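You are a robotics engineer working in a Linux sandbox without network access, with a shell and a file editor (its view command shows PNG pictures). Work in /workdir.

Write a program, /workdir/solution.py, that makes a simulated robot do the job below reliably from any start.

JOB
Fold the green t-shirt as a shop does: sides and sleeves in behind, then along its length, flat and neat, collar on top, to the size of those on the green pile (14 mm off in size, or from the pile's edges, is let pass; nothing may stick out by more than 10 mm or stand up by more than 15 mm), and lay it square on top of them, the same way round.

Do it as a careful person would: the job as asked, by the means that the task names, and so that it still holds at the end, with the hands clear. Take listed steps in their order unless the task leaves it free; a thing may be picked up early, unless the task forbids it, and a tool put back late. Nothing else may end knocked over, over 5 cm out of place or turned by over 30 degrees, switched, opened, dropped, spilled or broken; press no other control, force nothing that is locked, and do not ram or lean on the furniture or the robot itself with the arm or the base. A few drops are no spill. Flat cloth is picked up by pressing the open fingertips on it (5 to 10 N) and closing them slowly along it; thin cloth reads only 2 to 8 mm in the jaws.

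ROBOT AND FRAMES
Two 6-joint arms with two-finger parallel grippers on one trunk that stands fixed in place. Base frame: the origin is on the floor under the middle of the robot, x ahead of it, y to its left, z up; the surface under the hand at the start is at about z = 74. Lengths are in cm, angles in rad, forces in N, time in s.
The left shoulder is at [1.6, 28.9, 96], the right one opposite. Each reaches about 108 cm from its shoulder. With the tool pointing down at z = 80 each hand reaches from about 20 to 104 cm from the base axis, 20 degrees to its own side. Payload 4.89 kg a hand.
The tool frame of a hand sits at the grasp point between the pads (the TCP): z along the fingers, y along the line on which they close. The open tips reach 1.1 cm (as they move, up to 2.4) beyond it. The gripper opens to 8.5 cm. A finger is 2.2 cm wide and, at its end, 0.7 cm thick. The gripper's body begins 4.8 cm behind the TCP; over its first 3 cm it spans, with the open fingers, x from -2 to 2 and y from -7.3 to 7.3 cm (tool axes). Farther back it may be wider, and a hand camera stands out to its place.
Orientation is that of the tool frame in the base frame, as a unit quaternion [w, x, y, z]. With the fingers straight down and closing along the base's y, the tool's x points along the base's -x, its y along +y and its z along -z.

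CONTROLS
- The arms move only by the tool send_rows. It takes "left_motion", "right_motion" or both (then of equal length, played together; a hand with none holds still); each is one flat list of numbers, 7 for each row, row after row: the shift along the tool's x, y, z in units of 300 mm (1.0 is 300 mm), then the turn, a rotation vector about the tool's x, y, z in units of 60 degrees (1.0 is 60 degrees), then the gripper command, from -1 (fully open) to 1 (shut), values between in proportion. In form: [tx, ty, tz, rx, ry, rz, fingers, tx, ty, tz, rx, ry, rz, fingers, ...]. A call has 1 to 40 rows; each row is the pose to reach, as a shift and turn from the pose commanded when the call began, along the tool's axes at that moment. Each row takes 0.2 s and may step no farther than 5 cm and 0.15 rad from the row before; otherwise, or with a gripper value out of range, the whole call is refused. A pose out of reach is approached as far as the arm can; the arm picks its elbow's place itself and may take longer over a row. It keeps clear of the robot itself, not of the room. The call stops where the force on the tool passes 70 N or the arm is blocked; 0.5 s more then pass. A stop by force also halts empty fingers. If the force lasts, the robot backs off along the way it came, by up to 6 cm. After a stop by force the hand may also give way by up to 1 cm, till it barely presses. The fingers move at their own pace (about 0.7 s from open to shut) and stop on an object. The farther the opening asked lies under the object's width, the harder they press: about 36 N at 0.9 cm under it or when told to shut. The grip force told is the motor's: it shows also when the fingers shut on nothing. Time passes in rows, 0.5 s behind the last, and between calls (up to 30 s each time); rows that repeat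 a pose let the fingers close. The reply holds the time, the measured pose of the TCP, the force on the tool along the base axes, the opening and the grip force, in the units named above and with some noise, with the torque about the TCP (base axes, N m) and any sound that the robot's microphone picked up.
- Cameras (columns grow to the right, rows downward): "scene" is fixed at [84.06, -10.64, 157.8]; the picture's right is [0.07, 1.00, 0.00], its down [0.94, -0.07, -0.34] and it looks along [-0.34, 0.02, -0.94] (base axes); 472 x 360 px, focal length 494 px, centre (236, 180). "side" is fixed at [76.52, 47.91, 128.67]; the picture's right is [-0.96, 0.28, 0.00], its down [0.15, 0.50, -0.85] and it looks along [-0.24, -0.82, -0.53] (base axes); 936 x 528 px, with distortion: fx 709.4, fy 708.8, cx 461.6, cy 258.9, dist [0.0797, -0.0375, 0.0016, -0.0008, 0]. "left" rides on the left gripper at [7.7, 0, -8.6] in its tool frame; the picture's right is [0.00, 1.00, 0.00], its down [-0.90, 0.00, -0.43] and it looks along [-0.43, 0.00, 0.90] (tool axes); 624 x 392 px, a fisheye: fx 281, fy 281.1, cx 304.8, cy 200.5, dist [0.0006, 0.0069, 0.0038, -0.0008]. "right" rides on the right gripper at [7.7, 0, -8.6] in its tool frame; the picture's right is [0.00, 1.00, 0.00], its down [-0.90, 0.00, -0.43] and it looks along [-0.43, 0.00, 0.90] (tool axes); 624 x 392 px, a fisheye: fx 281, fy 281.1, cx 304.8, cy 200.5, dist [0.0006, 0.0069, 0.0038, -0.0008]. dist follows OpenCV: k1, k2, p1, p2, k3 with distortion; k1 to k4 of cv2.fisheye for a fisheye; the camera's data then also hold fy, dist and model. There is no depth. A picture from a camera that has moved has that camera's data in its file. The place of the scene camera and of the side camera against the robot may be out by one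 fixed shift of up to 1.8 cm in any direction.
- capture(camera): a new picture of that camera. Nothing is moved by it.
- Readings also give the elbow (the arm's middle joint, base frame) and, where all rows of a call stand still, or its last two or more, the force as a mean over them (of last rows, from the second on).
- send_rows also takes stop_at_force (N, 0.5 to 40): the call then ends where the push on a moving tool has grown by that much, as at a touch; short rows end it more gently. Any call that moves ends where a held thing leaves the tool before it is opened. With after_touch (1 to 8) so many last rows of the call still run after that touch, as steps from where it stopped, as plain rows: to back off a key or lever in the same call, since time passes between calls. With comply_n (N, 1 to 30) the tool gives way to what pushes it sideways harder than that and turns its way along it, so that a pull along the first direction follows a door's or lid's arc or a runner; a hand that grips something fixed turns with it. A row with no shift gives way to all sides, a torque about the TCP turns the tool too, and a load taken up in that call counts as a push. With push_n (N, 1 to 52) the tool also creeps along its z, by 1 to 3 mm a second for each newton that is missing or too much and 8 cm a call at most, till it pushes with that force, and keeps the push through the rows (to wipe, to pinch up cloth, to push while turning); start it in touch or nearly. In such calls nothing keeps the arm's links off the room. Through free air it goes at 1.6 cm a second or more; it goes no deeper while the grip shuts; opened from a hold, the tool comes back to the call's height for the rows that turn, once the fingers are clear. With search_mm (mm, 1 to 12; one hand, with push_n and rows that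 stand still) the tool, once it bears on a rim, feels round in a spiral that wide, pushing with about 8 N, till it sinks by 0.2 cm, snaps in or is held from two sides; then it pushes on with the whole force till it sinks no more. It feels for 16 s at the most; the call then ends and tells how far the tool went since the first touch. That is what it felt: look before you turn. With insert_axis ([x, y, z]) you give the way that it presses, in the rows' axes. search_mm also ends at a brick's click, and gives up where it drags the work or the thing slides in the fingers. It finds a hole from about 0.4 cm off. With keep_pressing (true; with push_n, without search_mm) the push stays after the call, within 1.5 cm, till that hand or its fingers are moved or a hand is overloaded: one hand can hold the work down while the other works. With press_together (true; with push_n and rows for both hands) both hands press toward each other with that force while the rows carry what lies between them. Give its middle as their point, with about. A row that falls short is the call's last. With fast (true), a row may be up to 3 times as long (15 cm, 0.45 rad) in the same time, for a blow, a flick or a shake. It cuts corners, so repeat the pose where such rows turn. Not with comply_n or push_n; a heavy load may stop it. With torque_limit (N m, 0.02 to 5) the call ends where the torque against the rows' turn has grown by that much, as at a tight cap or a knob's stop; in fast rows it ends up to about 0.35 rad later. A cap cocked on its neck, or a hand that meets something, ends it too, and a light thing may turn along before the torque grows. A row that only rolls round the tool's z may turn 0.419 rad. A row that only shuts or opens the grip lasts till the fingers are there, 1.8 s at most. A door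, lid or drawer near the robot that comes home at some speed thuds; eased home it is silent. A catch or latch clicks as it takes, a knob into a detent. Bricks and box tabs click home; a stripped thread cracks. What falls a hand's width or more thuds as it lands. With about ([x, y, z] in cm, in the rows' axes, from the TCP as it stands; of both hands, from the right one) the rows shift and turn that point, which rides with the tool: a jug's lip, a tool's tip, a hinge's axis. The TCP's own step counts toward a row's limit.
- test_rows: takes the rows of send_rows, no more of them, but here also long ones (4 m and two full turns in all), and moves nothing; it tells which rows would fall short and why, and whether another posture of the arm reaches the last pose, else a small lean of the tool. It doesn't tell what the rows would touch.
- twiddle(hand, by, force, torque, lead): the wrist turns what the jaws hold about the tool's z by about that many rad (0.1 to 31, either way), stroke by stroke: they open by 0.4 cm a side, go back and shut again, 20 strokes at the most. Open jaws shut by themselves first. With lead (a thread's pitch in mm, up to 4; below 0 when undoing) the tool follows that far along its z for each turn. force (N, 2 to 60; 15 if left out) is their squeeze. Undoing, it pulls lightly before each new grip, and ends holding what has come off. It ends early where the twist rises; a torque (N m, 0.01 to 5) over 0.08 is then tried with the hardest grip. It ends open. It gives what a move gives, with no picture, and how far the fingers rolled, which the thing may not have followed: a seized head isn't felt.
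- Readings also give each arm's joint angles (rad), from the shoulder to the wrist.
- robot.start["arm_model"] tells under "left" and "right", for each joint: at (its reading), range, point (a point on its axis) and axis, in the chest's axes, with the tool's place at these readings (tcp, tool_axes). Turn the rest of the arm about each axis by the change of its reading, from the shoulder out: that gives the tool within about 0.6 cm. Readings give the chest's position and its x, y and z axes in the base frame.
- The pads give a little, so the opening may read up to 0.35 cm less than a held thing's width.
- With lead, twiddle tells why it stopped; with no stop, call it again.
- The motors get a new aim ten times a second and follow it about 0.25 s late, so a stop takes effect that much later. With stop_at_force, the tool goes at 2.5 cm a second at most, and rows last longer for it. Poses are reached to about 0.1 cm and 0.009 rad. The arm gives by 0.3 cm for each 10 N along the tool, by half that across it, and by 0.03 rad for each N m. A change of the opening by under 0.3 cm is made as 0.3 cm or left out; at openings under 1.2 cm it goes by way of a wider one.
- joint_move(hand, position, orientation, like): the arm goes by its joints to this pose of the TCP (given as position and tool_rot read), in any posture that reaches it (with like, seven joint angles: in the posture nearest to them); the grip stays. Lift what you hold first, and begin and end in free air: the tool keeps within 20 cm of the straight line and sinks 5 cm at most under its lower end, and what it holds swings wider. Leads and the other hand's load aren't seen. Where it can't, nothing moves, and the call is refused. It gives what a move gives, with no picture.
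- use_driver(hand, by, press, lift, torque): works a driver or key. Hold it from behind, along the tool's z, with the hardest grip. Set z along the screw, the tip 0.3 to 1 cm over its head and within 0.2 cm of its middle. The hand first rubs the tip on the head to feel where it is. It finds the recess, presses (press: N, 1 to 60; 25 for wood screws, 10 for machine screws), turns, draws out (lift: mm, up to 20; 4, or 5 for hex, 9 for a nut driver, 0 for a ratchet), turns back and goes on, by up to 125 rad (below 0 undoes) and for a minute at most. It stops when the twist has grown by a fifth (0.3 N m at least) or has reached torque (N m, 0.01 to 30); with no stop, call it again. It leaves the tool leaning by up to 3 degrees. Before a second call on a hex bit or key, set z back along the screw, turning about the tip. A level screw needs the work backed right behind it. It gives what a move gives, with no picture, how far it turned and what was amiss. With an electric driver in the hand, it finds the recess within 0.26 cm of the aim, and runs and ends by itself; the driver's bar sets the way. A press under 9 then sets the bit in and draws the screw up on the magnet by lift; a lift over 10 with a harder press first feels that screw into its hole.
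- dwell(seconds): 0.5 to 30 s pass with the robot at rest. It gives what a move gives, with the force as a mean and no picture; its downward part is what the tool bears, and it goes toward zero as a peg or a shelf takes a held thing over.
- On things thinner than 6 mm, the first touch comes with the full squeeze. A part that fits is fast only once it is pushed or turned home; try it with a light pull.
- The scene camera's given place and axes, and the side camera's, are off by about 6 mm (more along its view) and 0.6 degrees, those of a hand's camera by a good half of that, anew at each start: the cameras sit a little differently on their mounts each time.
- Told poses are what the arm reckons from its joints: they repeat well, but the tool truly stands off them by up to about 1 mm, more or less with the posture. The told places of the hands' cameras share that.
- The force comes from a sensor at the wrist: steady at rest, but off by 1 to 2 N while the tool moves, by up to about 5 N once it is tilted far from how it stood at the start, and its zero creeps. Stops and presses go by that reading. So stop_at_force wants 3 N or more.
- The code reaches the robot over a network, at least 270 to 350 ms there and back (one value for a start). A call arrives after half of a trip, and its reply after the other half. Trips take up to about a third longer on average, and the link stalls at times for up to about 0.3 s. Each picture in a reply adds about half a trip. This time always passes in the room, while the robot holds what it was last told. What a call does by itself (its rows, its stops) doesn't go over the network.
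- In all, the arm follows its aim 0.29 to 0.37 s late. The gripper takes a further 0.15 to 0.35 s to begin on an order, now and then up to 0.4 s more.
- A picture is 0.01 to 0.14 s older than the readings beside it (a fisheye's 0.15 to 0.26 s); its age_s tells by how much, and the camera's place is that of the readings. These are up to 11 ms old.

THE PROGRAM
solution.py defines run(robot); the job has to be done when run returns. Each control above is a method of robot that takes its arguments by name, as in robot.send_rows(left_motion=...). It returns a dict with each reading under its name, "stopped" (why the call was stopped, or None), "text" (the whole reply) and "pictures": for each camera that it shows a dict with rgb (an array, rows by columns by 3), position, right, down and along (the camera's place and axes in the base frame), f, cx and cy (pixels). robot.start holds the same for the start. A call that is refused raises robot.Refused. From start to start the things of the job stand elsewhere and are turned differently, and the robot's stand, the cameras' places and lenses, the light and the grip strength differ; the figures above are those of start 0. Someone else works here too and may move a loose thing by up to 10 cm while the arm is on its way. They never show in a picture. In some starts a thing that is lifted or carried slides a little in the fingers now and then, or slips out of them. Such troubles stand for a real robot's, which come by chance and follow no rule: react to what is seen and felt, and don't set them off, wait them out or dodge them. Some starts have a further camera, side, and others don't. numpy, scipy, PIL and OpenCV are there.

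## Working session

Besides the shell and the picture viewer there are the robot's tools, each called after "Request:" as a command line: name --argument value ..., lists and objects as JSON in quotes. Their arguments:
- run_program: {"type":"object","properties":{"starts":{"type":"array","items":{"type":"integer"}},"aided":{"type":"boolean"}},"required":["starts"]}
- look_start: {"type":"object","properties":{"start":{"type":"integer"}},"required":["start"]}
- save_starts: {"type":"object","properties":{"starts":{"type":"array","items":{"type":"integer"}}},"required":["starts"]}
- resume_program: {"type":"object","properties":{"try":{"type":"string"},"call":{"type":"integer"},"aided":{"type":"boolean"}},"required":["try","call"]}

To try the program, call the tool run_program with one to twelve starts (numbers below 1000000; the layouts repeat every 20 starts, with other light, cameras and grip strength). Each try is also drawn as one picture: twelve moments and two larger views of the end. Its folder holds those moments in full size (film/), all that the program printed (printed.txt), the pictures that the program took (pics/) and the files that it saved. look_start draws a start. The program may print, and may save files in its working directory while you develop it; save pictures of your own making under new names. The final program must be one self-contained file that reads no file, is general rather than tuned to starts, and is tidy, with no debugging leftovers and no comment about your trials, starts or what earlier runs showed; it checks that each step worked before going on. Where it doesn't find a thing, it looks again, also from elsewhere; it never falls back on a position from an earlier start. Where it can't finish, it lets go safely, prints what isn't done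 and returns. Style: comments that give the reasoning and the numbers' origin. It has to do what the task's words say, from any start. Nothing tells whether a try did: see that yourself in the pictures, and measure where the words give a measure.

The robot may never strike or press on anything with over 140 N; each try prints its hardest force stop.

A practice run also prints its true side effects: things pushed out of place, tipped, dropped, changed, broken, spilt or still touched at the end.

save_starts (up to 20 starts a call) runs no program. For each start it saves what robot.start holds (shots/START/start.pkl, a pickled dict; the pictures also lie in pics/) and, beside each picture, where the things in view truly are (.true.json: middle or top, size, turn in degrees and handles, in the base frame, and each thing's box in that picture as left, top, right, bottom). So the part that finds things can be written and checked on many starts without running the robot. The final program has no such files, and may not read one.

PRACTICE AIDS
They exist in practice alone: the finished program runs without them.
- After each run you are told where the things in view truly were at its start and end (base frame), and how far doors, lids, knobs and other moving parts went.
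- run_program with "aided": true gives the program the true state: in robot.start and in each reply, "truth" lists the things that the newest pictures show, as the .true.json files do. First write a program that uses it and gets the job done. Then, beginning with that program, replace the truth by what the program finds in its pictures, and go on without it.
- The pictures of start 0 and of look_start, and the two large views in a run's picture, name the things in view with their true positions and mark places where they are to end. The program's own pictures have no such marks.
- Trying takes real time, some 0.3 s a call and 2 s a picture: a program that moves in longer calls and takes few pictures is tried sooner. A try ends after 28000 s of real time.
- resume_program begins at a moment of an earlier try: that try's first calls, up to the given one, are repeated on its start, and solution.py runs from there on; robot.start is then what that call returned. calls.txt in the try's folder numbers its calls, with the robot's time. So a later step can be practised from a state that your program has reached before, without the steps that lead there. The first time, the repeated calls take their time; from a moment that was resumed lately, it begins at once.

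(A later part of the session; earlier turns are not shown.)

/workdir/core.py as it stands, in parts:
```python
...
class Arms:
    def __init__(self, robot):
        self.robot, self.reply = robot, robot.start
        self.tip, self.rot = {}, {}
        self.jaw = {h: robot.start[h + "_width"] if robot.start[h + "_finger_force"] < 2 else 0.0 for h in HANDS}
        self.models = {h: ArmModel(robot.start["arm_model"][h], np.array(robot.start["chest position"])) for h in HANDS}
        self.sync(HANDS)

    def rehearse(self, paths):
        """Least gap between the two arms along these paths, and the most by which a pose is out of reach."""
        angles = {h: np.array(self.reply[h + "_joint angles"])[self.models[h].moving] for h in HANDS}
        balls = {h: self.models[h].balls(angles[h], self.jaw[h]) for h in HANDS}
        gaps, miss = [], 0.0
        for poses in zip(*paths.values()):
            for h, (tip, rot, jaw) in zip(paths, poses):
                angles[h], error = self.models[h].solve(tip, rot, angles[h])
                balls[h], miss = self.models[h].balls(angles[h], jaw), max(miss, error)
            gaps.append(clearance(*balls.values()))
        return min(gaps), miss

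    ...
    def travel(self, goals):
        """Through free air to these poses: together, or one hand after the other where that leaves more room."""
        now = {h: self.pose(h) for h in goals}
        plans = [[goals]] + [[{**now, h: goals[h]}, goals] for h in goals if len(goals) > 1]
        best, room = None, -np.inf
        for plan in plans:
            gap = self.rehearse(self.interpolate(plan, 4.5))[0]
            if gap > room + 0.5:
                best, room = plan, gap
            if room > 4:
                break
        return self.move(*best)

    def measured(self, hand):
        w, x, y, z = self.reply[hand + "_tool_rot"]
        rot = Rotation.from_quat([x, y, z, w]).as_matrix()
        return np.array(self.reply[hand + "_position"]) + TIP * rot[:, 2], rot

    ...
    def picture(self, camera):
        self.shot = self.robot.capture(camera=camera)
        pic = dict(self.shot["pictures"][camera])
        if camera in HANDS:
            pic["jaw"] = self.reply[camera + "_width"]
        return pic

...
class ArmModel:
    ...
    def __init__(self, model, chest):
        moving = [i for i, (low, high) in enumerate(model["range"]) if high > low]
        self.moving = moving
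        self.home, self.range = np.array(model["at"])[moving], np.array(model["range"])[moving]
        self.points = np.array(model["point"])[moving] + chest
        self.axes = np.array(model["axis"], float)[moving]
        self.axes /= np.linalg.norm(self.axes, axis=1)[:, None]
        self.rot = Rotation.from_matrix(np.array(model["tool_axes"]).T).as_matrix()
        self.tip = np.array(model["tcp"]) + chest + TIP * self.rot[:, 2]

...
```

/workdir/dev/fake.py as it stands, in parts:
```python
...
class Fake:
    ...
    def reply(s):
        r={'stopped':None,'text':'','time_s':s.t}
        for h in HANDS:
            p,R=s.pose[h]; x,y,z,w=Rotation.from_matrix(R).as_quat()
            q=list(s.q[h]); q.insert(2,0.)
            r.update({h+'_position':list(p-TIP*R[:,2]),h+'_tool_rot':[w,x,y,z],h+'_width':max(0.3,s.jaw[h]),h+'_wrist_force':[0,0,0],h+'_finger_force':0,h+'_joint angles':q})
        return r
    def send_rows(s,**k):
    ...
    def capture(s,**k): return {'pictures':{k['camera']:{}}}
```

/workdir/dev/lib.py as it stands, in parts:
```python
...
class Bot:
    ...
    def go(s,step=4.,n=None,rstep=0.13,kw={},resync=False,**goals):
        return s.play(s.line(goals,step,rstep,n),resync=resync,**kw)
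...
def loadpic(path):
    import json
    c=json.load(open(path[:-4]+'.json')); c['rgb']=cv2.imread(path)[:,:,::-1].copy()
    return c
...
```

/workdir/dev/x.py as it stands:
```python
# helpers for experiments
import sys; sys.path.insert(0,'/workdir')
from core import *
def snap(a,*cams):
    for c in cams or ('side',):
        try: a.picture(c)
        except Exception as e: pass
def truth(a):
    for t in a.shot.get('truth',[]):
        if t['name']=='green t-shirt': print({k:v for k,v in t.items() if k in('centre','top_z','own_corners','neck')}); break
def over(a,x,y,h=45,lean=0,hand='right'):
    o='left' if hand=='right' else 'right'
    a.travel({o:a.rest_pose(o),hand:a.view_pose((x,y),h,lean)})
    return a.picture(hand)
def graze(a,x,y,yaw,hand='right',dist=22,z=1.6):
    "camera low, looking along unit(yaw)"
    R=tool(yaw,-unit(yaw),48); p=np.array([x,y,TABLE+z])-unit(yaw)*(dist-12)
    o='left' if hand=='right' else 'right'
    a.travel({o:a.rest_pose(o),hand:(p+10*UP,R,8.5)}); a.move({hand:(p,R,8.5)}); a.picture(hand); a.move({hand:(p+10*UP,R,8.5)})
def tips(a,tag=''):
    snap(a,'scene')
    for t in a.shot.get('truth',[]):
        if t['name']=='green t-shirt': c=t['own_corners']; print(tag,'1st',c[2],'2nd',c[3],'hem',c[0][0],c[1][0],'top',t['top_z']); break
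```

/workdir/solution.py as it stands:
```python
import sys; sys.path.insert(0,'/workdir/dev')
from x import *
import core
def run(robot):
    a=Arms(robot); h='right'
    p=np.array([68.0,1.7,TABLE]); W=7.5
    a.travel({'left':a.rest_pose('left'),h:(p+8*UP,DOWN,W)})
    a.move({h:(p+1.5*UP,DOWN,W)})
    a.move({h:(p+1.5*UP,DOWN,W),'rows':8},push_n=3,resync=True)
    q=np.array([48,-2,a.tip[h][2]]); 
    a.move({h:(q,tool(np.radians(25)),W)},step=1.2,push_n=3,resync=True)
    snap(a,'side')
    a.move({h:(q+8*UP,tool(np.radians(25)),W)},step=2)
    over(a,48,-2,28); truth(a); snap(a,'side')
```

View /workdir/dev/s.png

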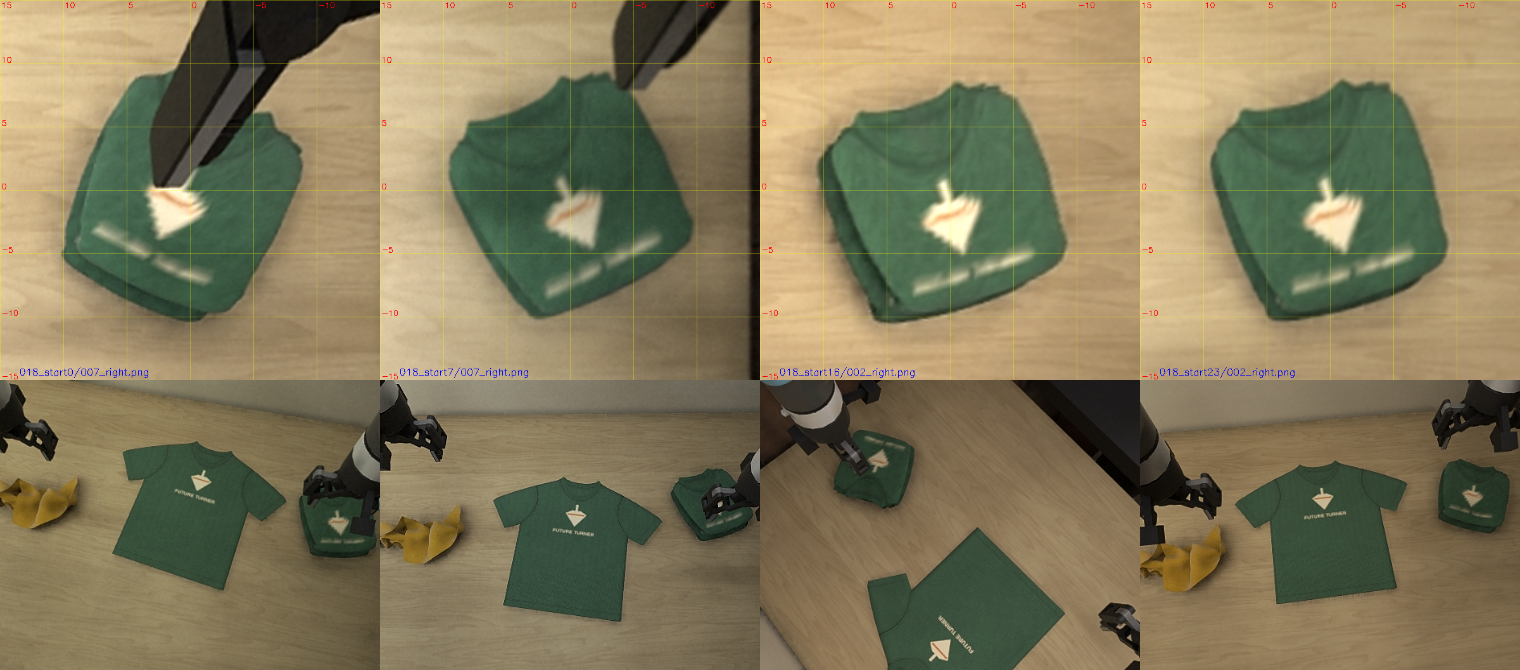

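```bash
cd /workdir && cat > main.py <<'E'
"""Fold the green t-shirt as a shop does and lay it square on the pile.

The shirt lies face up, and the sides have to go behind. So the steps are:
  1. turn the shirt over by its shoulders,
  2. fold in each side with its sleeve,
  3. fold the collar end over the hem, which brings the front up again,
  4. slide the packet to the pile's left, in line with it, and draw it up onto the pile,
  5. measure the result and square it up.
All places come from the hands' cameras. Lengths are in cm; angles are in rad unless named otherwise.
"""
import cv2
import numpy as np
from scipy import ndimage
from scipy.optimize import least_squares
from scipy.spatial import cKDTree
from scipy.spatial.distance import cdist
from scipy.spatial.transform import Rotation

HANDS = ("left", "right")
SIDE = {"left": 1, "right": -1}
UP = np.array([0.0, 0.0, 1.0])
DOWN = np.diag([-1.0, 1.0, -1.0])      # the tool's axes with the fingers down, closing along y
CAMERA = np.array([7.7, 0.0, -8.6])    # the hand camera's place in the tool frame
TABLE = 74.05                          # height of the table top
TIP = 2.38                             # the shut fingertips lie this far beyond the TCP
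OPEN = 8.5
HELD = 0.12                            # cloth reads 0.2 or more in the shut jaws, nothing reads 0


def mirrored(half):
    return np.array(half + [(s, -t) for s, t in half[::-1]], float)


# Outlines as (s, t): s runs toward the collar, t across to the left.
# The open shirt, from the hem: hem corner, armpit, the cuff's two ends, shoulder seam, collar, back of the neck.
SHIRT = mirrored([(0, 13.5), (20.6, 13.5), (19.2, 17.3), (26.3, 21.6), (31.9, 11.7), (34.4, 5.9), (35.7, 4.65),
                  (34.7, 2.6), (34.35, 0.5)])
# A folded shirt of the pile, from its middle.
FOLDED = mirrored([(-9.1, 3), (-8.8, 6.8), (-7.6, 7.9), (0, 8.2), (5.6, 7.7), (7.2, 6.0), (8.6, 4.5), (7.7, 2.3), (7.5, 0.5)])
WIDTH, LENGTH, PILE_TOP = 16.3, 17.8, 4.0


class Trouble(Exception):
    """A move went wrong; the step may look again and have another go."""


class GiveUp(Exception):
    """The job cannot be finished."""


def log(*words):
    print(*[np.round(w, 2).tolist() if isinstance(w, (float, np.ndarray)) else w for w in words], flush=True)


# ---------------------------------------------------------------- geometry

def unit(angle):
    return np.array([np.cos(angle), np.sin(angle), 0.0])


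def wrap(angle):
    return (angle + np.pi) % (2 * np.pi) - np.pi


def tip_over(toward, degrees):
    """The turn that leans an upright thing toward a level direction."""
    return Rotation.from_rotvec(np.cross(UP, toward) * np.radians(degrees)).as_matrix()


def tool(yaw, toward=UP, degrees=0.0):
    """Fingers down and closing square to the direction yaw, then the wrist leaned toward a level direction."""
    return tip_over(toward, degrees) @ Rotation.from_rotvec(yaw * UP).as_matrix() @ DOWN


class Frame:
    """Axes on the table: s along the direction yaw, t to its left, z up from the table top."""

    def __init__(self, x, y, yaw):
        self.origin, self.yaw = np.array([x, y, TABLE]), wrap(yaw)
        self.along, self.across = unit(yaw), unit(yaw + np.pi / 2)
        self.axes = np.array([self.along[:2], self.across[:2]])

    def __call__(self, s, t, z=0.0):
        return self.origin + s * self.along + t * self.across + z * UP

    def local(self, points):
        return (np.asarray(points)[..., :2] - self.origin[:2]) @ self.axes.T

    def world(self, st):
        return self.origin[:2] + np.asarray(st) @ self.axes

    def moved(self, s, t, turn=0.0):
        return Frame(*self.world([s, t]), self.yaw + turn)

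    def __repr__(self):
        return f"({self.origin[0]:.2f}, {self.origin[1]:.2f}, {np.degrees(self.yaw):.1f} deg)"


def dense(polygon, gap=0.1):
    sides = zip(polygon, np.roll(polygon, -1, 0))
    return np.vstack([np.linspace(p, q, int(np.linalg.norm(q - p) / gap) + 1, endpoint=False) for p, q in sides])


# ---------------------------------------------------------------- the arms

class ArmModel:
    """One arm's joints, and its links as chains of balls: the robot itself doesn't keep the two hands apart."""

    def __init__(self, model, chest):
        self.moving = [i for i, (low, high) in enumerate(model["range"]) if high > low]
        self.home, self.range, points, axes = (np.array(model[key], float)[self.moving] for key in ("at", "range", "point", "axis"))
        self.points, self.axes = points + chest, axes / np.linalg.norm(axes, axis=1)[:, None]
        self.rot = Rotation.from_matrix(np.array(model["tool_axes"]).T).as_matrix()
        self.tip = np.array(model["tcp"]) + chest + TIP * self.rot[:, 2]

    def forward(self, angles):
        """The fingertips' place, the tool's axes, and each joint's point and axis."""
        rot, shift, points, axes = np.eye(3), np.zeros(3), [], []
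        turns = Rotation.from_rotvec(self.axes * (angles - self.home)[:, None]).as_matrix()
        for point, axis, turn in zip(self.points, self.axes, turns):
            points.append(rot @ point + shift)
            axes.append(rot @ axis)
            shift, rot = rot @ (point - turn @ point) + shift, rot @ turn
        return rot @ self.tip + shift, rot @ self.rot, np.array(points), np.array(axes)

    def solve(self, tip, rot, angles):
        """The joint angles for a pose, by damped least squares, and the error left (a rad counts as 20 cm)."""
        for _ in range(40):
            now, now_rot, points, axes = self.forward(angles)
            error = np.r_[tip - now, 20 * Rotation.from_matrix(rot @ now_rot.T).as_rotvec()]
            if np.linalg.norm(error) < 0.05:
                break
            jacobian = np.vstack([np.cross(axes, now - points).T, 20 * axes.T])
            step = jacobian.T @ np.linalg.solve(jacobian @ jacobian.T + 0.5 * np.eye(6), error)
            angles = np.clip(angles + step * min(1, 0.25 / np.abs(step).max()), *self.range.T)
        return angles, np.linalg.norm(error)

    def balls(self, angles, jaw):
        """Rows of x, y, z and radius. The sizes are those of the links, housings, gripper and camera, rounded up."""
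        tip, rot, (_, shoulder, elbow, wrist1, wrist2, _), _ = self.forward(angles)

        def hand(x, y, back):
            return tip + rot @ [x, y, -back]

        def housing(p, q):
            return p + 1.8 * (p - q) / np.linalg.norm(p - q), q, 4.3

        links = [(shoulder, elbow + wrist2 - wrist1, 6.0), (elbow, wrist1, 4.3), housing(wrist1, wrist2),
                 housing(wrist2, hand(0, 0, 26.6)), (hand(0, 0, 28.4), hand(0, 0, 11), 4.3),
                 (hand(0, -4.8, 10), hand(0, 4.8, 10), 2.2), (hand(-3.5, 0, 15), hand(8, 0, 12.5), 2.2)]
        links += [(hand(0, side * (jaw / 2 + 0.4), 1.2), hand(0, side * (jaw / 2 + 2), 7), 1.2) for side in (-1, 1)]
        chains = [(np.linspace(p, q, int(np.linalg.norm(q - p) / (0.6 * r)) + 2), r) for p, q, r in links]
        return np.vstack([np.c_[chain, np.full(len(chain), r)] for chain, r in chains])


class Arms:
    """Moves given as poses (fingertips' place, tool axes, jaw opening) in the base frame.

    A way point is a dict of a pose for each hand that moves; under "rows" it may ask for a least number of rows.
    """

    def __init__(self, robot):
        self.robot, self.reply = robot, robot.start
        chest = np.array(robot.start["chest position"])
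        self.models = {h: ArmModel(robot.start["arm_model"][h], chest) for h in HANDS}
        self.pose = {h: (*self.measured(h), self.opening(h)) for h in HANDS}

    def measured(self, hand):
        w, x, y, z = self.reply[hand + "_tool_rot"]
        rot = Rotation.from_quat([x, y, z, w]).as_matrix()
        return np.array(self.reply[hand + "_position"]) + TIP * rot[:, 2], rot

    def opening(self, hand):
        return self.reply[hand + "_width"]

    def paths(self, ways, step):
        """Each hand's pose for every row: at most step cm and 0.14 rad apart, within the limits of send_rows."""
        now = {h: self.pose[h] for h in HANDS if h in ways[0]}
        paths = {h: [] for h in now}
        for way in ways:
            spin = {h: Rotation.from_matrix(now[h][1].T @ way[h][1]).as_rotvec() for h in now}
            rows = max(max(np.linalg.norm(way[h][0] - now[h][0]) / step, np.linalg.norm(spin[h]) / 0.14) for h in now)
            rows = max(int(np.ceil(rows - 1e-6)), way.get("rows", 1))
            for h, (tip, rot, jaw) in now.items():
                paths[h] += [(tip + f * (way[h][0] - tip), rot @ Rotation.from_rotvec(f * spin[h]).as_matrix(),
                              jaw + f * (way[h][2] - jaw)) for f in np.arange(1, rows + 1) / rows]
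                now[h] = paths[h][-1]
        return paths

    def rehearse(self, paths):
        """The least gap between the two arms along these paths, and the most by which a pose is out of reach."""
        angles = {h: np.array(self.reply[h + "_joint angles"])[self.models[h].moving] for h in HANDS}
        balls = {h: self.models[h].balls(angles[h], self.pose[h][2]) for h in HANDS}
        gap, miss = np.inf, 0.0
        for poses in zip(*paths.values()):
            for h, (tip, rot, jaw) in zip(paths, poses):
                angles[h], error = self.models[h].solve(tip, rot, angles[h])
                balls[h], miss = self.models[h].balls(angles[h], jaw), max(miss, error)
            a, b = balls.values()
            gap = min(gap, (cdist(a[:, :3], b[:, :3]) - a[:, 3:] - b[:, 3]).min())
        return gap, miss

    def rows(self, hand, path):
        tip0, rot0, _ = self.pose[hand]
        rows = [np.r_[rot0.T @ (tip - tip0 - TIP * (rot - rot0)[:, 2]) / 30,
                      Rotation.from_matrix(rot0.T @ rot).as_rotvec() / (np.pi / 3),
                      np.clip(1 - 2 * jaw / OPEN, -1, 1)] for tip, rot, jaw in path]
        return np.ravel(rows).tolist()

    def move(self, *ways, step=4.5, **options):
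        paths = self.paths(ways, step)
        gap, miss = self.rehearse(paths)
        if gap < 0.3 or miss > 0.5:
            raise Trouble("the arms would meet" if gap < 0.3 else "a pose is out of reach")
        for first in range(0, len(next(iter(paths.values()))), 40):
            part = {h: path[first:first + 40] for h, path in paths.items()}
            self.reply = self.robot.send_rows(**{h + "_motion": self.rows(h, part[h]) for h in part}, **options)
            pushing = "push_n" in options
            short = not pushing and any(np.linalg.norm(self.measured(h)[0] - part[h][-1][0]) > 1.5 for h in part)
            failed = self.reply["stopped"] or (short and "an arm fell short of its pose")
            for h in part:
                self.pose[h] = part[h][-1]
                if failed or pushing:
                    # A pushing arm stands above the pose it is told, by 0.03 cm for each newton and a little more.
                    tip, rot = self.measured(h)
                    self.pose[h] = (tip - 0.05 * options.get("push_n", 0) * UP, rot, part[h][-1][2])
            if failed:
                raise Trouble(failed)

    def travel(self, goals):
        """Through free air to these poses: together, or one hand after the other where that leaves more room."""
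        now = {h: self.pose[h] for h in goals}
        plans = [[goals]] + [[{**now, h: goals[h]}, goals] for h in goals if len(goals) > 1]
        best, room = plans[0], -np.inf
        for plan in plans:
            gap = self.rehearse(self.paths(plan, 4.5))[0]
            if gap > room + 0.5:
                best, room = plan, gap
            if room > 4:
                break
        self.move(*best)

    def picture(self, hand):
        return {**self.robot.capture(camera=hand)["pictures"][hand], "jaw": self.opening(hand)}


def resting(hand):
    return np.array([48.0, 28.0 * SIDE[hand], TABLE + 28]), DOWN, OPEN


def look_from(arms, eye, rot):
    """A picture by the right hand's camera from this place, with the left arm out of the way."""
    arms.travel({"left": resting("left"), "right": (eye - rot @ CAMERA + TIP * rot[:, 2], rot, OPEN)})
    arms.move({"right": arms.pose["right"], "rows": 2})    # a picture is up to 0.26 s old
    return arms.picture("right")


def look_wide(arms, place, height=45):
    """With the tool upright the camera sees from 14 degrees behind it to the fingertips, 38 degrees ahead."""
    return look_from(arms, np.array([place[0] - 0.25 * height, place[1], TABLE + height]), DOWN)


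def look_down(arms, place, z):
    """Straight down on something z high. The wrist is to the camera's left, which keeps the arm off the wall."""
    return look_from(arms, np.array([place[0], place[1], TABLE + z + 33]), tool(np.pi / 2, unit(np.pi / 2), 25.5))


# ---------------------------------------------------------------- seeing

def project(pic, points):
    """Where points appear in a hand's fisheye picture, and whether they are in view and clear of the fingers."""
    x, y, z = ((points - np.asarray(pic["position"])) @ np.asarray(pic[key]) for key in ("right", "down", "along"))
    r = np.hypot(x, y) + 1e-9
    angle = np.arctan2(r, z)
    bent = angle * np.polyval(list(pic["dist"])[::-1] + [1], angle ** 2)
    u, v = pic["cx"] + pic["f"] * bent * x / r, pic["cy"] + pic["fy"] * bent * y / r
    rows, cols = pic["rgb"].shape[:2]
    seen = (angle < 1.02) & (u > 1) & (u < cols - 2) & (v > 1) & (v < rows - 2)    # the lens's circle ends at 1.05 rad
    # Follow each ray to the fingers' front, middle and back; they widen from the tips toward the palm.
    tool_x, tool_z = -0.90 * y - 0.43 * z, -0.43 * y + 0.90 * z
    for face in (1.6, 0.0, -1.6):
        k = (face - CAMERA[0]) / np.minimum(tool_x, -1e-6)
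        back = (1.1 if pic["jaw"] > 8 else TIP) + 0.5 - (CAMERA[2] + k * tool_z)
        out = np.abs(k * x) - pic["jaw"] / 2
        seen &= ~((back > 0) & ((out > -0.6) | (back > 4.5)) & (out < 1.8 + 0.7 * back))
    return u.astype(np.float32), v.astype(np.float32), seen


class TopView:
    """Pictures laid onto the level plane z above the table, each cell from the nearest camera, and sorted by colour."""

    def __init__(self, pics, middle, half, z, cell=0.1):
        self.middle, self.half, self.z, self.cell = middle, half, z, cell
        self.xy = np.stack(np.meshgrid(*(middle[i] + np.arange(-half[i], half[i], cell) for i in (0, 1)), indexing="ij"), -1)
        points = np.dstack([self.xy, np.full(self.xy.shape[:2], TABLE + z)])
        self.rgb, self.slant = np.zeros(points.shape, np.float32), np.full(points.shape[:2], np.inf)
        for pic in pics:
            u, v, seen = project(pic, points)
            slant = np.linalg.norm(self.xy - pic["position"][:2], axis=-1) / (pic["position"][2] - TABLE - z)
            use = seen & (slant < self.slant)
            smooth = cv2.GaussianBlur(pic["rgb"].astype(np.float32), (0, 0), 0.7)
            self.rgb[use], self.slant[use] = cv2.remap(smooth, u, v, cv2.INTER_LINEAR)[use], slant[use]
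        self.seen = np.isfinite(self.slant)
        # Colours are taken against the wood's, as the brightest part of the view, so light and colour cast drop out.
        # Then log(G/R) is 0.4 for the cloth; log(G/B) is about 0 for it, less for the robot and more for yellow things.
        logs = np.log(self.rgb + 4)
        wood = np.median(logs[self.seen & (logs[..., 0] >= np.percentile(logs[..., 0][self.seen], 65))], axis=0)
        red, green, blue = np.moveaxis(logs - wood, -1, 0)
        cloth = self.seen & (green - red > 0.18) & (green - blue > -0.25) & (green > -2.1)
        self.green = ndimage.binary_fill_holes(ndimage.binary_opening(cloth, iterations=self.cells(0.2)))
        self.print = self.green & ~cloth & (red > -0.4)
        self.table = self.seen & ~self.green & (np.abs(green - red) < 0.1) & (np.abs(red - blue) < 0.2) & (green > -1.0)

    def cells(self, length):
        return max(1, round(length / self.cell))

    def area(self, mask):
        return mask.sum() * self.cell ** 2

    def within(self, frame, polygon, margin=0.0):
        """The cells in a polygon or up to margin outside it."""
        mask = np.zeros(self.seen.shape, np.uint8)
        cv2.fillPoly(mask, [np.round((frame.world(polygon) - self.xy[0, 0]) / self.cell).astype(np.int32)[:, ::-1].copy()], 1)
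        return ndimage.distance_transform_edt(mask == 0) * self.cell <= margin

    def patch(self, place, barred=False):
        """The green patch that has most of itself within 10 cm of a place."""
        labels, _ = ndimage.label(self.green & ~np.asarray(barred))
        near = labels[(np.linalg.norm(self.xy - place[:2], axis=-1) < 10) & (labels > 0)]
        if len(near) * self.cell ** 2 < 20:
            raise Trouble("no cloth is seen where it was expected")
        return labels == np.bincount(near).argmax()

    def rim(self, mask):
        """Points along a patch's border where that is against the table, and not against the robot or the unseen."""
        border = (mask & ndimage.binary_dilation(~self.green)) | (~self.green & ndimage.binary_dilation(mask))
        return self.xy[border & ndimage.binary_dilation(self.table, iterations=self.cells(0.8))
                       & ndimage.binary_erosion(self.seen, iterations=self.cells(0.4))]

    def match(self, mask, polygon):
        """The frame in which a polygon covers most of a mask and has least of it in a band of 2 cm around it."""
        grid, reach = 0.5, int((np.linalg.norm(polygon - polygon.mean(0), axis=1).max() + 3) / 0.5)
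        small = cv2.resize(mask.astype(np.float32), None, fx=self.cell / grid, fy=self.cell / grid, interpolation=cv2.INTER_AREA)
        small, best = np.pad(small, reach), (-np.inf, None)
        for yaw in np.radians(np.arange(0, 360, 6)):
            corners = Frame(0, 0, yaw).world(polygon - polygon.mean(0)) / grid + reach
            shape = cv2.fillPoly(np.zeros((2 * reach + 1,) * 2, np.float32), [np.round(corners).astype(np.int32)[:, ::-1].copy()], 1)
            score = cv2.matchTemplate(small, 2 * shape - cv2.dilate(shape, np.ones((9, 9))), cv2.TM_CCORR)
            if score.max() > best[0]:
                place = self.xy[0, 0] + grid * np.array(np.unravel_index(score.argmax(), score.shape))
                best = score.max(), Frame(*place, yaw).moved(*-polygon.mean(0))
        return best[1]


def fit(rim, polygon, guess):
    """The frame that lays a polygon best on border points, and how far each point then lies from it."""
    tree, rim = cKDTree(dense(polygon)), rim[::max(1, len(rim) // 600)]
    if len(rim) < 50:
        raise Trouble("too little of the cloth's edge is in view")

    def gaps(p):
        return tree.query(Frame(*p).local(rim))[0]

    best = least_squares(gaps, [*guess.origin[:2], guess.yaw], loss="cauchy", f_scale=0.4, x_scale=[1, 1, 0.05], max_nfev=60)
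    return Frame(*best.x), gaps(best.x)


class Cloth:
    """A green patch of a top view, measured in a frame."""

    def __init__(self, view, mask, frame):
        self.view, self.mask, self.frame = view, mask, frame
        self.st = frame.local(view.xy[mask])

    def reaches(self, axis, sign, low, high):
        """How far it reaches along s (axis 0) or t (axis 1), for each half centimetre from low to high of the other."""
        stripe = np.floor((self.st[:, 1 - axis] - low) / 0.5)
        ends = [(sign * self.st[stripe == i, axis]).max() for i in range(round((high - low) / 0.5)) if (stripe == i).any()]
        if not ends:
            raise Trouble("part of the shirt is not where it should be")
        return np.array(ends) + self.view.cell / 2

    def edge(self, axis, sign, low, high):
        return sign * np.median(self.reaches(axis, sign, low, high))

    def has_moved(self, pics):
        """Whether new pictures show cloth for table, or table for cloth, in bands wider than its height explains."""
        old = self.view
        new = TopView(pics, old.middle, old.half, old.z, old.cell)
        changed = (self.mask & ~old.print & new.table) | (old.table & new.green)
        changed &= (new.slant < 1.1) & ndimage.binary_dilation(self.mask, iterations=old.cells(3))
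        wide = ndimage.binary_opening(changed, iterations=old.cells(0.8))
        log("  moved?", old.area(changed), old.area(wide), "of", old.area(self.mask & (new.slant < 1.1)))
        return old.area(wide) > 12


class Packet(Cloth):
    """A folded shirt: its frame stands in its middle, square to its two sides and its fold."""

    def __init__(self, view, mask, frame):
        for _ in range(3):
            Cloth.__init__(self, view, mask, frame)
            left, right, fold = self.reaches(1, 1, -6, 5), self.reaches(1, -1, -6, 5), self.reaches(0, -1, -6, 6)
            slopes = [np.polyfit(0.5 * np.arange(len(ends)), ends, 1)[0] for ends in (left, -right, fold)]
            collar = np.mean([self.reaches(0, 1, low, low + 5).max() for low in (-7.5, 2.5)])
            self.width, self.length = np.median(left) + np.median(right), collar + np.median(fold)
            frame = frame.moved((collar - np.median(fold)) / 2, (np.median(left) - np.median(right)) / 2, np.arctan(np.mean(slopes)))
        Cloth.__init__(self, view, mask, frame)


def see_packet(arms, guess, z):
    """Measures a folded shirt from straight above; z is the height at which it is widest."""
    for _ in range(3):
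        view = TopView([look_down(arms, guess.origin, z)], guess.origin, (24, 24), z)
        mask = view.patch(guess.origin)
        middle = view.xy[mask].mean(0)
        centred = np.linalg.norm(middle - guess.origin[:2]) < 2
        guess = fit(view.rim(mask), FOLDED, Frame(*middle, guess.yaw))[0]
        if centred:
            break
    packet = Packet(view, mask, guess)
    log("  packet", packet.frame, "template", guess, "size", packet.width, packet.length)
    return packet


def survey(arms):
    """Finds the open shirt and the pile. Gives their frames and the places of all else that isn't bare table."""
    pics = []
    for places in ([(45, -12), (75, -12)], [(45, 10), (75, 10), (60, -25)]):
        pics += [look_wide(arms, place) for place in places]
        view = TopView(pics, (60, -5), (42, 58), 0.3, 0.25)
        shirt, gaps = fit(view.rim(view.green), SHIRT, view.match(view.green, SHIRT))
        own = view.within(shirt, SHIRT, 1.5)
        raised = TopView(pics, (60, -5), (42, 58), PILE_TOP - 1, 0.25)
        rest = raised.green & ~raised.within(shirt, SHIRT, 3)
        pile = raised.match(rest, FOLDED)
        covered = [v.green[inside & v.seen].sum() / inside.sum() for v, inside in
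                   ((view, view.within(shirt, SHIRT)), (raised, raised.within(pile, FOLDED)))]
        log("  survey", shirt, pile, np.array(covered))
        if min(covered) > 0.85:
            # The print lies on the half toward the fold, which tells the pile's collar end from the others.
            marks = raised.xy[raised.print & raised.within(pile, FOLDED)]
            if len(marks):
                pile = min((pile.moved(0, 0, k * np.pi / 2) for k in range(4)), key=lambda f: f.local(marks)[:, 0].mean())
            others = ndimage.binary_opening(view.seen & ~view.table & ~own & ~view.green, iterations=view.cells(1))
            return shirt, pile, view.xy[others]
    raise GiveUp("the open shirt and the pile were not both found")


def see_shirt(arms, guess, outline, pile, z=0.3):
    """Measures the shirt where it has about this outline. Its frame stands at the middle of the hem."""
    for _ in range(3):
        middle = guess(18, 0)
        view = TopView([look_wide(arms, middle)], middle, (32, 34), z, 0.125)
        # The pile is green too. From over the shirt its top seems to lie farther off than its foot, never nearer.
        mask = view.patch(middle, barred=view.within(pile, FOLDED, 1.0))
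        rough = view.match(mask, outline)
        if abs(wrap(rough.yaw - guess.yaw)) > 0.8:
            rough = guess.moved(*(guess.local(view.xy[mask]).mean(0) - [18, 0]))
        guess, gaps = fit(view.rim(mask), outline, rough)
        if np.linalg.norm(guess(18, 0) - middle) < 3.5:
            break
    shirt = Cloth(view, mask, guess)
    shirt.misfit = np.percentile(gaps, 90)
    log("  shirt", guess, "gaps", np.percentile(gaps, [50, 90, 99]), "print", view.area(view.print & mask))
    return shirt


# ---------------------------------------------------------------- handling cloth

def pinch(arms, cloth, grips, width=3.8, force=7, top=0.5):
    """Takes the cloth's edge. grips gives for each hand the place to hold, the way out over the edge and the tool's axes.

    The inner finger stands still on the place. The outer one starts beyond the edge and slides in along the table,
    so every layer is pushed up between the pads. top is the height from which the hand feels its way down.
    """
    def above(z):
        return {h: (place + out * width / 2 + z * UP, rot, width) for h, (place, out, rot) in grips.items()}

    arms.travel(above(top + 9))
    arms.move({**above(top + 9), "rows": 2})
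    if cloth.has_moved([arms.picture(h) for h in grips]):
        raise Trouble("the shirt has been moved")
    arms.move(above(top + 0.2), step=3)
    arms.move({**above(top + 0.2), "rows": 7}, push_n=force)
    shut = {h: (arms.pose[h][0] - out * (width / 2 - 0.15), arms.pose[h][1], 0.0) for h, (_, out, _) in grips.items()}
    arms.move({**shut, "rows": 8}, {**shut, "rows": 2}, push_n=force)
    check_held(arms, grips)


def check_held(arms, hands):
    log("  held", *[arms.opening(h) for h in hands])
    if min(arms.opening(h) for h in hands) < HELD:
        raise Trouble("the cloth is not in the jaws")


def let_go(arms, ways_out):
    """Opens a little and draws each hand off its way, so that the pinched edge unrolls after it; then straightens up."""
    def off(out, up, keep_lean):
        poses = {}
        for h, way in ways_out.items():
            tip, rot, _ = held[h]
            lean = Rotation.align_vectors([-UP], [rot[:, 2]])[0].as_rotvec()
            poses[h] = (tip + out * way + up * UP, Rotation.from_rotvec((1 - keep_lean) * lean).as_matrix() @ rot, 2.2)
        return poses

    held = dict(arms.pose)
    arms.move({**off(0, 0.4, 1), "rows": 2}, {**off(0, 0.4, 1), "rows": 2}, off(2.6, 3, 0.85), off(2.6, 10, 0.3), step=2.5)


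def swing(arms, travels, inward, lean, end_height, fullness, tilts):
    """Carries held edges over a fold: each by its travel, along half an ellipse that is fullness as high as a circle.

    The wrists lean ahead toward the end, so the edge is laid down rather than curled back; tilts leans them aside too.
    """
    held, ways = dict(arms.pose), []
    for f in np.arange(1, 9) / 8:
        late, way = max(0.0, (f - 0.3) / 0.7), {}
        for h, travel in travels.items():
            tip, rot, _ = held[h]
            height = end_height * f + (fullness * travel / 2 + 0.5) * np.sin(f * np.pi)
            tip = np.r_[tip[:2], TABLE + height] + inward * travel * (1 - np.cos(f * np.pi)) / 2
            way[h] = (tip, tip_over(tilts.get(h, UP), 8 * late) @ tip_over(inward, lean * late) @ rot, 0.0)
        ways.append(way)
    arms.move(*ways, step=2)
    check_held(arms, travels)
    let_go(arms, {h: inward for h in travels})
    arms.travel({h: resting(h) for h in HANDS})


def slide(arms, route, z, force):
    """Presses the open fingertips on a packet that lies at the height z, and slides it through these frames."""
    def pose(frame, height):
        # At this opening the tips stand 0.9 cm short of the shut ones.
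        return {"right": (frame(0, 0, height - 0.9), tool(frame.yaw, frame.across, lean), 7.5)}

    lean = 0
    arms.travel(pose(route[0], z + 8))
    arms.move(pose(route[0], z + 1.3), step=2)
    arms.move({**pose(route[0], z + 1.3), "rows": 6}, push_n=force)
    height = arms.pose["right"][0][2] - TABLE + 0.9
    arms.move(*[pose(frame, height) for frame in route[1:]], {**pose(route[-1], height), "rows": 2}, step=1.2, push_n=force)
    arms.move(pose(route[-1], z + 10), step=2.5)


# ---------------------------------------------------------------- the steps

SLOPE = np.radians(29.5)        # of the shoulder line
HOLD_S, HOLD_T = 27.2, 14.7     # 2.6 cm in from the shoulder line, midway along the sleeve
HALF = 7.7                      # where the side folds lie
STAGE = 23.0                    # the packet waits this far to the left of the pile's middle


def choose_place(pile, others):
    """Where to lay the shirt face down: hem away from the robot, as near the middle as the other things allow."""
    things = cKDTree(np.vstack([others, pile.world(dense(FOLDED * 1.08, 0.5))]))
    places = [Frame(x, y, np.pi) for x in (70, 71, 72) for y in np.arange(-6, 9.1, 0.5)]

    def worth(place):
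        return min(things.query(place.world(dense(SHIRT, 0.5)))[0].min(), 5) - 0.15 * np.hypot(place.origin[0] - 71, place.origin[1])

    place = max(places, key=worth)
    log("  place", place, worth(place))
    return place


def turn_over(arms, shirt, place):
    """Lifts the shirt by its shoulders, lets the hem touch down and lays it toward the robot, face down."""
    def holding(frame, s, z, rolled, leaned, spread):
        """The tools turn with the cloth: leaned over the shoulder line, and rolled about the line between the hands."""
        poses = {}
        for h in HANDS:
            out = frame.yaw + SIDE[h] * SLOPE
            rot = tip_over(-frame.along, rolled) @ tool(out - SIDE[h] * np.pi / 2, unit(out), leaned)
            poses[h] = (frame(s, SIDE[h] * (HOLD_T + spread), z), rot, 0.0)
        return poses

    start, end = shirt.frame, place.moved(-1.2, 0, np.pi)
    pinch(arms, shirt, {h: (tip, unit(start.yaw + SIDE[h] * SLOPE), rot)
                        for h, (tip, rot, _) in holding(start, HOLD_S, 0, 0, 0, 0).items()})
    hang = holding(end, 4, HOLD_S + 2, 135, 95, 0.7)
    arms.move(holding(start, HOLD_S - 1, 3, 30, 25, 0), holding(start, HOLD_S - 3, 9, 60, 50, 0.3),
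              holding(start, HOLD_S - 6, 22, 95, 75, 0.5), holding(end, 0, HOLD_S + 2.5, 135, 95, 0.7), hang,
              {**hang, "rows": 3}, step=2.5)
    check_held(arms, HANDS)
    arms.move(holding(end, 0, HOLD_S - 1, 135, 95, 0.7), holding(end, -11, HOLD_S - 7.5, 135, 95, 0.7),
              holding(end, 4 - HOLD_S, 12, 145, 108, 0.7), holding(end, -0.7 - HOLD_S, 5, 165, 132, 0.5),
              holding(end, -1.7 - HOLD_S, 1.5, 172, 141, 0.4), step=2)
    check_held(arms, HANDS)
    let_go(arms, {h: unit(place.yaw - SIDE[h] * SLOPE) for h in HANDS})


def narrowed(left, right):
    """The shirt's outline with its sides folded in to these distances from the middle."""
    outline = dense(SHIRT, 0.5)
    return np.c_[outline[:, 0], np.clip(outline[:, 1], -right, left)]


def fold_side(arms, shirt, side):
    """Folds in one side of the face-down shirt: one hand takes the corner of the hem, the other the sleeve's tip."""
    frame, out = shirt.frame, side * shirt.frame.across
    near = "left" if out[1] > 0 else "right"    # the arms cross least where the side's own one takes the sleeve
    far = HANDS[near == "left"]
    hem = shirt.edge(0, -1, *sorted((side * 8, side * 12)))
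    hem_t = side * shirt.edge(1, side, hem + 1, hem + 4) - 2.7
    tip = shirt.st[np.argmax(shirt.st @ [0.25, side * 0.97])]
    sleeve_t = side * tip[1] - 3.3
    log("  side", hem, hem_t, tip)
    rot = tool(frame.yaw + np.pi)
    pinch(arms, shirt, {far: (frame(hem + 2, side * hem_t), out, rot), near: (frame(tip[0] - 0.6, side * sleeve_t), out, rot)})
    swing(arms, {far: 2 * (hem_t - HALF + 0.25), near: 2 * (sleeve_t - HALF + 0.1)}, -out, 42, 1.3, 0.8, {near: frame.along})


def fold_length(arms, strip):
    """Takes the shoulders, hands back to back, and carries them over to the hem."""
    frame = strip.frame
    hem, collar = strip.edge(0, -1, -6, 6), np.mean([strip.reaches(0, 1, low, low + 4).max() for low in (-6.5, 2.5)])
    middle = (strip.edge(1, 1, collar - 8, collar - 3) + strip.edge(1, -1, collar - 8, collar - 3)) / 2
    log("  strip", hem, collar, middle, strip.reaches(1, 1, 1, 33)[::6], strip.reaches(1, -1, 1, 33)[::6])
    pinch(arms, strip, {h: (frame(collar - 4.3, middle - SIDE[h] * 6.3), frame.along, tool(frame.yaw + SIDE[h] * np.pi / 2))
                        for h in HANDS}, width=4.4, force=8, top=1.0)
    swing(arms, dict.fromkeys(HANDS, collar - 4.3 - hem - 2.1), -frame.along, 30, 2.2, 0.95, {})
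    return frame.moved(hem + LENGTH / 2 - 2.4, middle, np.pi)


def line_up(arms, packet, pile):
    """Slides the packet over the table to the pile's left, never nearer to the pile than it ends."""
    s, t = pile.local(packet.frame.origin)
    route = [packet.frame, pile.moved(0, STAGE)]
    if t < STAGE - 2 and abs(s) > 5:
        route.insert(1, pile.moved(np.clip(s, -18, 18), STAGE))
    slide(arms, route, 0, 3)


def draw_onto_pile(arms, packet, pile):
    """Takes the middle of the packet's right edge and draws it up onto the pile. Hung free, it would spring open."""
    def at(t, z, lean, jaw=0.0):
        return {"right": (pile(along, t, z), tool(pile.yaw, pile.across, lean), jaw)}

    along, hold = -0.4, 2.9 - packet.width / 2
    pinch(arms, packet, {"right": (packet.frame(along, hold), -packet.frame.across, tool(packet.frame.yaw))}, 4.0, 6, 1.2)
    t = pile.local(arms.pose["right"][0])[1]
    arms.move(at(t - 1.5, 4, 0), at(t - 4.5, 8, 3), at(9, 10, 8), at(hold + 3, 10, 24), step=1.5)
    check_held(arms, ["right"])
    end = hold - 0.9
    arms.move(at(end + 0.4, PILE_TOP + 3, 28), at(end, PILE_TOP + 1.2, 28), step=1)
    arms.move({**at(end - 1, PILE_TOP + 2, 28, 4), "rows": 4}, {**at(end - 1, PILE_TOP + 2, 28, 4), "rows": 2},
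              at(end - 1.3, PILE_TOP + 6, 28, 4), at(end + 4, PILE_TOP + 14, 28, 4), step=2.5)


def run(robot):
    arms = Arms(robot)
    shirt, pile, others = survey(arms)
    place = choose_place(pile, others)
    turn_over(arms, see_shirt(arms, shirt, SHIRT, pile), place)
    shirt = see_shirt(arms, place, SHIRT, pile)
    fold_side(arms, shirt, 1)
    shirt = see_shirt(arms, shirt.frame, narrowed(HALF, 99), pile)
    fold_side(arms, shirt, -1)
    packet = fold_length(arms, see_shirt(arms, shirt.frame, narrowed(HALF, HALF), pile, 0.6))
    packet = see_packet(arms, packet, 2.0)
    pile = see_packet(arms, pile, PILE_TOP - 0.8).frame
    for _ in range(3):
        line_up(arms, packet, pile)
        packet = see_packet(arms, pile.moved(0, STAGE), 2.0)
        off, skew = pile.local(packet.frame.origin) - [0, STAGE], np.degrees(wrap(packet.frame.yaw - pile.yaw))
        log("  staged", off, skew)
        if abs(off[0]) < 0.5 and abs(off[1]) < 2 and abs(skew) < 1.5:
            break
    draw_onto_pile(arms, packet, pile)
    packet = see_packet(arms, pile, PILE_TOP + 2)
    log("  laid", pile.local(packet.frame.origin), np.degrees(wrap(packet.frame.yaw - pile.yaw)))
    arms.travel({h: resting(h) for h in HANDS})
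E
cat > dev/tail_truth.py <<'E'


# ---- dev tail
_pic = Arms.picture
def _picture(self, hand):
    r = self.robot.capture(camera=hand)
    self.truth = r.get("truth", [])
    return {**r["pictures"][hand], "jaw": self.opening(hand)}
Arms.picture = _picture
def _wrap(f):
    def g(arms, *a, **k):
        out = f(arms, *a, **k)
        for t in arms.truth:
            if t["name"] == "green t-shirt": print("    T", t["centre"], "top", t["top_z"], "tips", t["own_corners"][2:], "neck", t["neck"])
        try: arms.robot.capture(camera="side")
        except Exception: pass
        return out
    return g
see_packet = _wrap(see_packet); see_shirt = _wrap(see_shirt)
E
cat > dev/mk.sh <<'E'
#!/bin/bash
# mk.sh tail...: solution.py = main.py + dev tails
cd /workdir; cat main.py > solution.py; for t in "$@"; do cat dev/tail_$t.py >> solution.py; done
E
chmod +x dev/mk.sh; dev/mk.sh truth
cat > dev/t3.py <<'E'
import sys,glob,time; sys.path.insert(0,'/workdir'); sys.path.insert(0,'/workdir/dev')
import main as m, numpy as np
from lib import loadpic
for st in (0,7,16,23):
    fs=sorted(glob.glob(f'runs/018_start{st}/pics/*right.png'))[1:]
    it=iter([{**loadpic(f),'jaw':8.5} for f in fs]*3)
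    m.look_wide=lambda *a,**k:next(it)
    t=time.process_time(); s,p,o=m.survey(None); print(st,s,p,len(o),time.process_time()-t); m.choose_place(p,o)
E
python3 dev/t3.py
```

```text
  survey (57.59, -9.32, 5.2 deg) (72.37, -46.00, -24.0 deg) [0.97, 0.97]
0 (57.59, -9.32, 5.2 deg) (72.37, -46.00, -24.0 deg) 23972 0.23056534900000003
  place (71.00, -1.00, -180.0 deg) 4.85
  survey (51.03, 3.60, -7.3 deg) (63.50, -39.63, 114.0 deg) [0.97, 0.95]
7 (51.03, 3.60, -7.3 deg) (63.50, -39.63, 24.0 deg) 11118 0.22413869500000005
  place (71.00, 0.00, -180.0 deg) 5.0
  survey (47.73, -11.05, -1.0 deg) (45.88, -40.67, 108.0 deg) [0.98, 0.98]
16 (47.73, -11.05, -1.0 deg) (45.88, -40.67, 18.0 deg) 8885 0.224795576
  place (71.00, -1.50, -180.0 deg) 4.78
  survey (49.12, 2.97, 1.2 deg) (44.17, -27.62, -162.0 deg) [0.98, 0.96]
23 (49.12, 2.97, 1.2 deg) (44.17, -27.62, 18.0 deg) 10895 0.2170968040000001
  place (70.00, 8.00, -180.0 deg) 3.74
```

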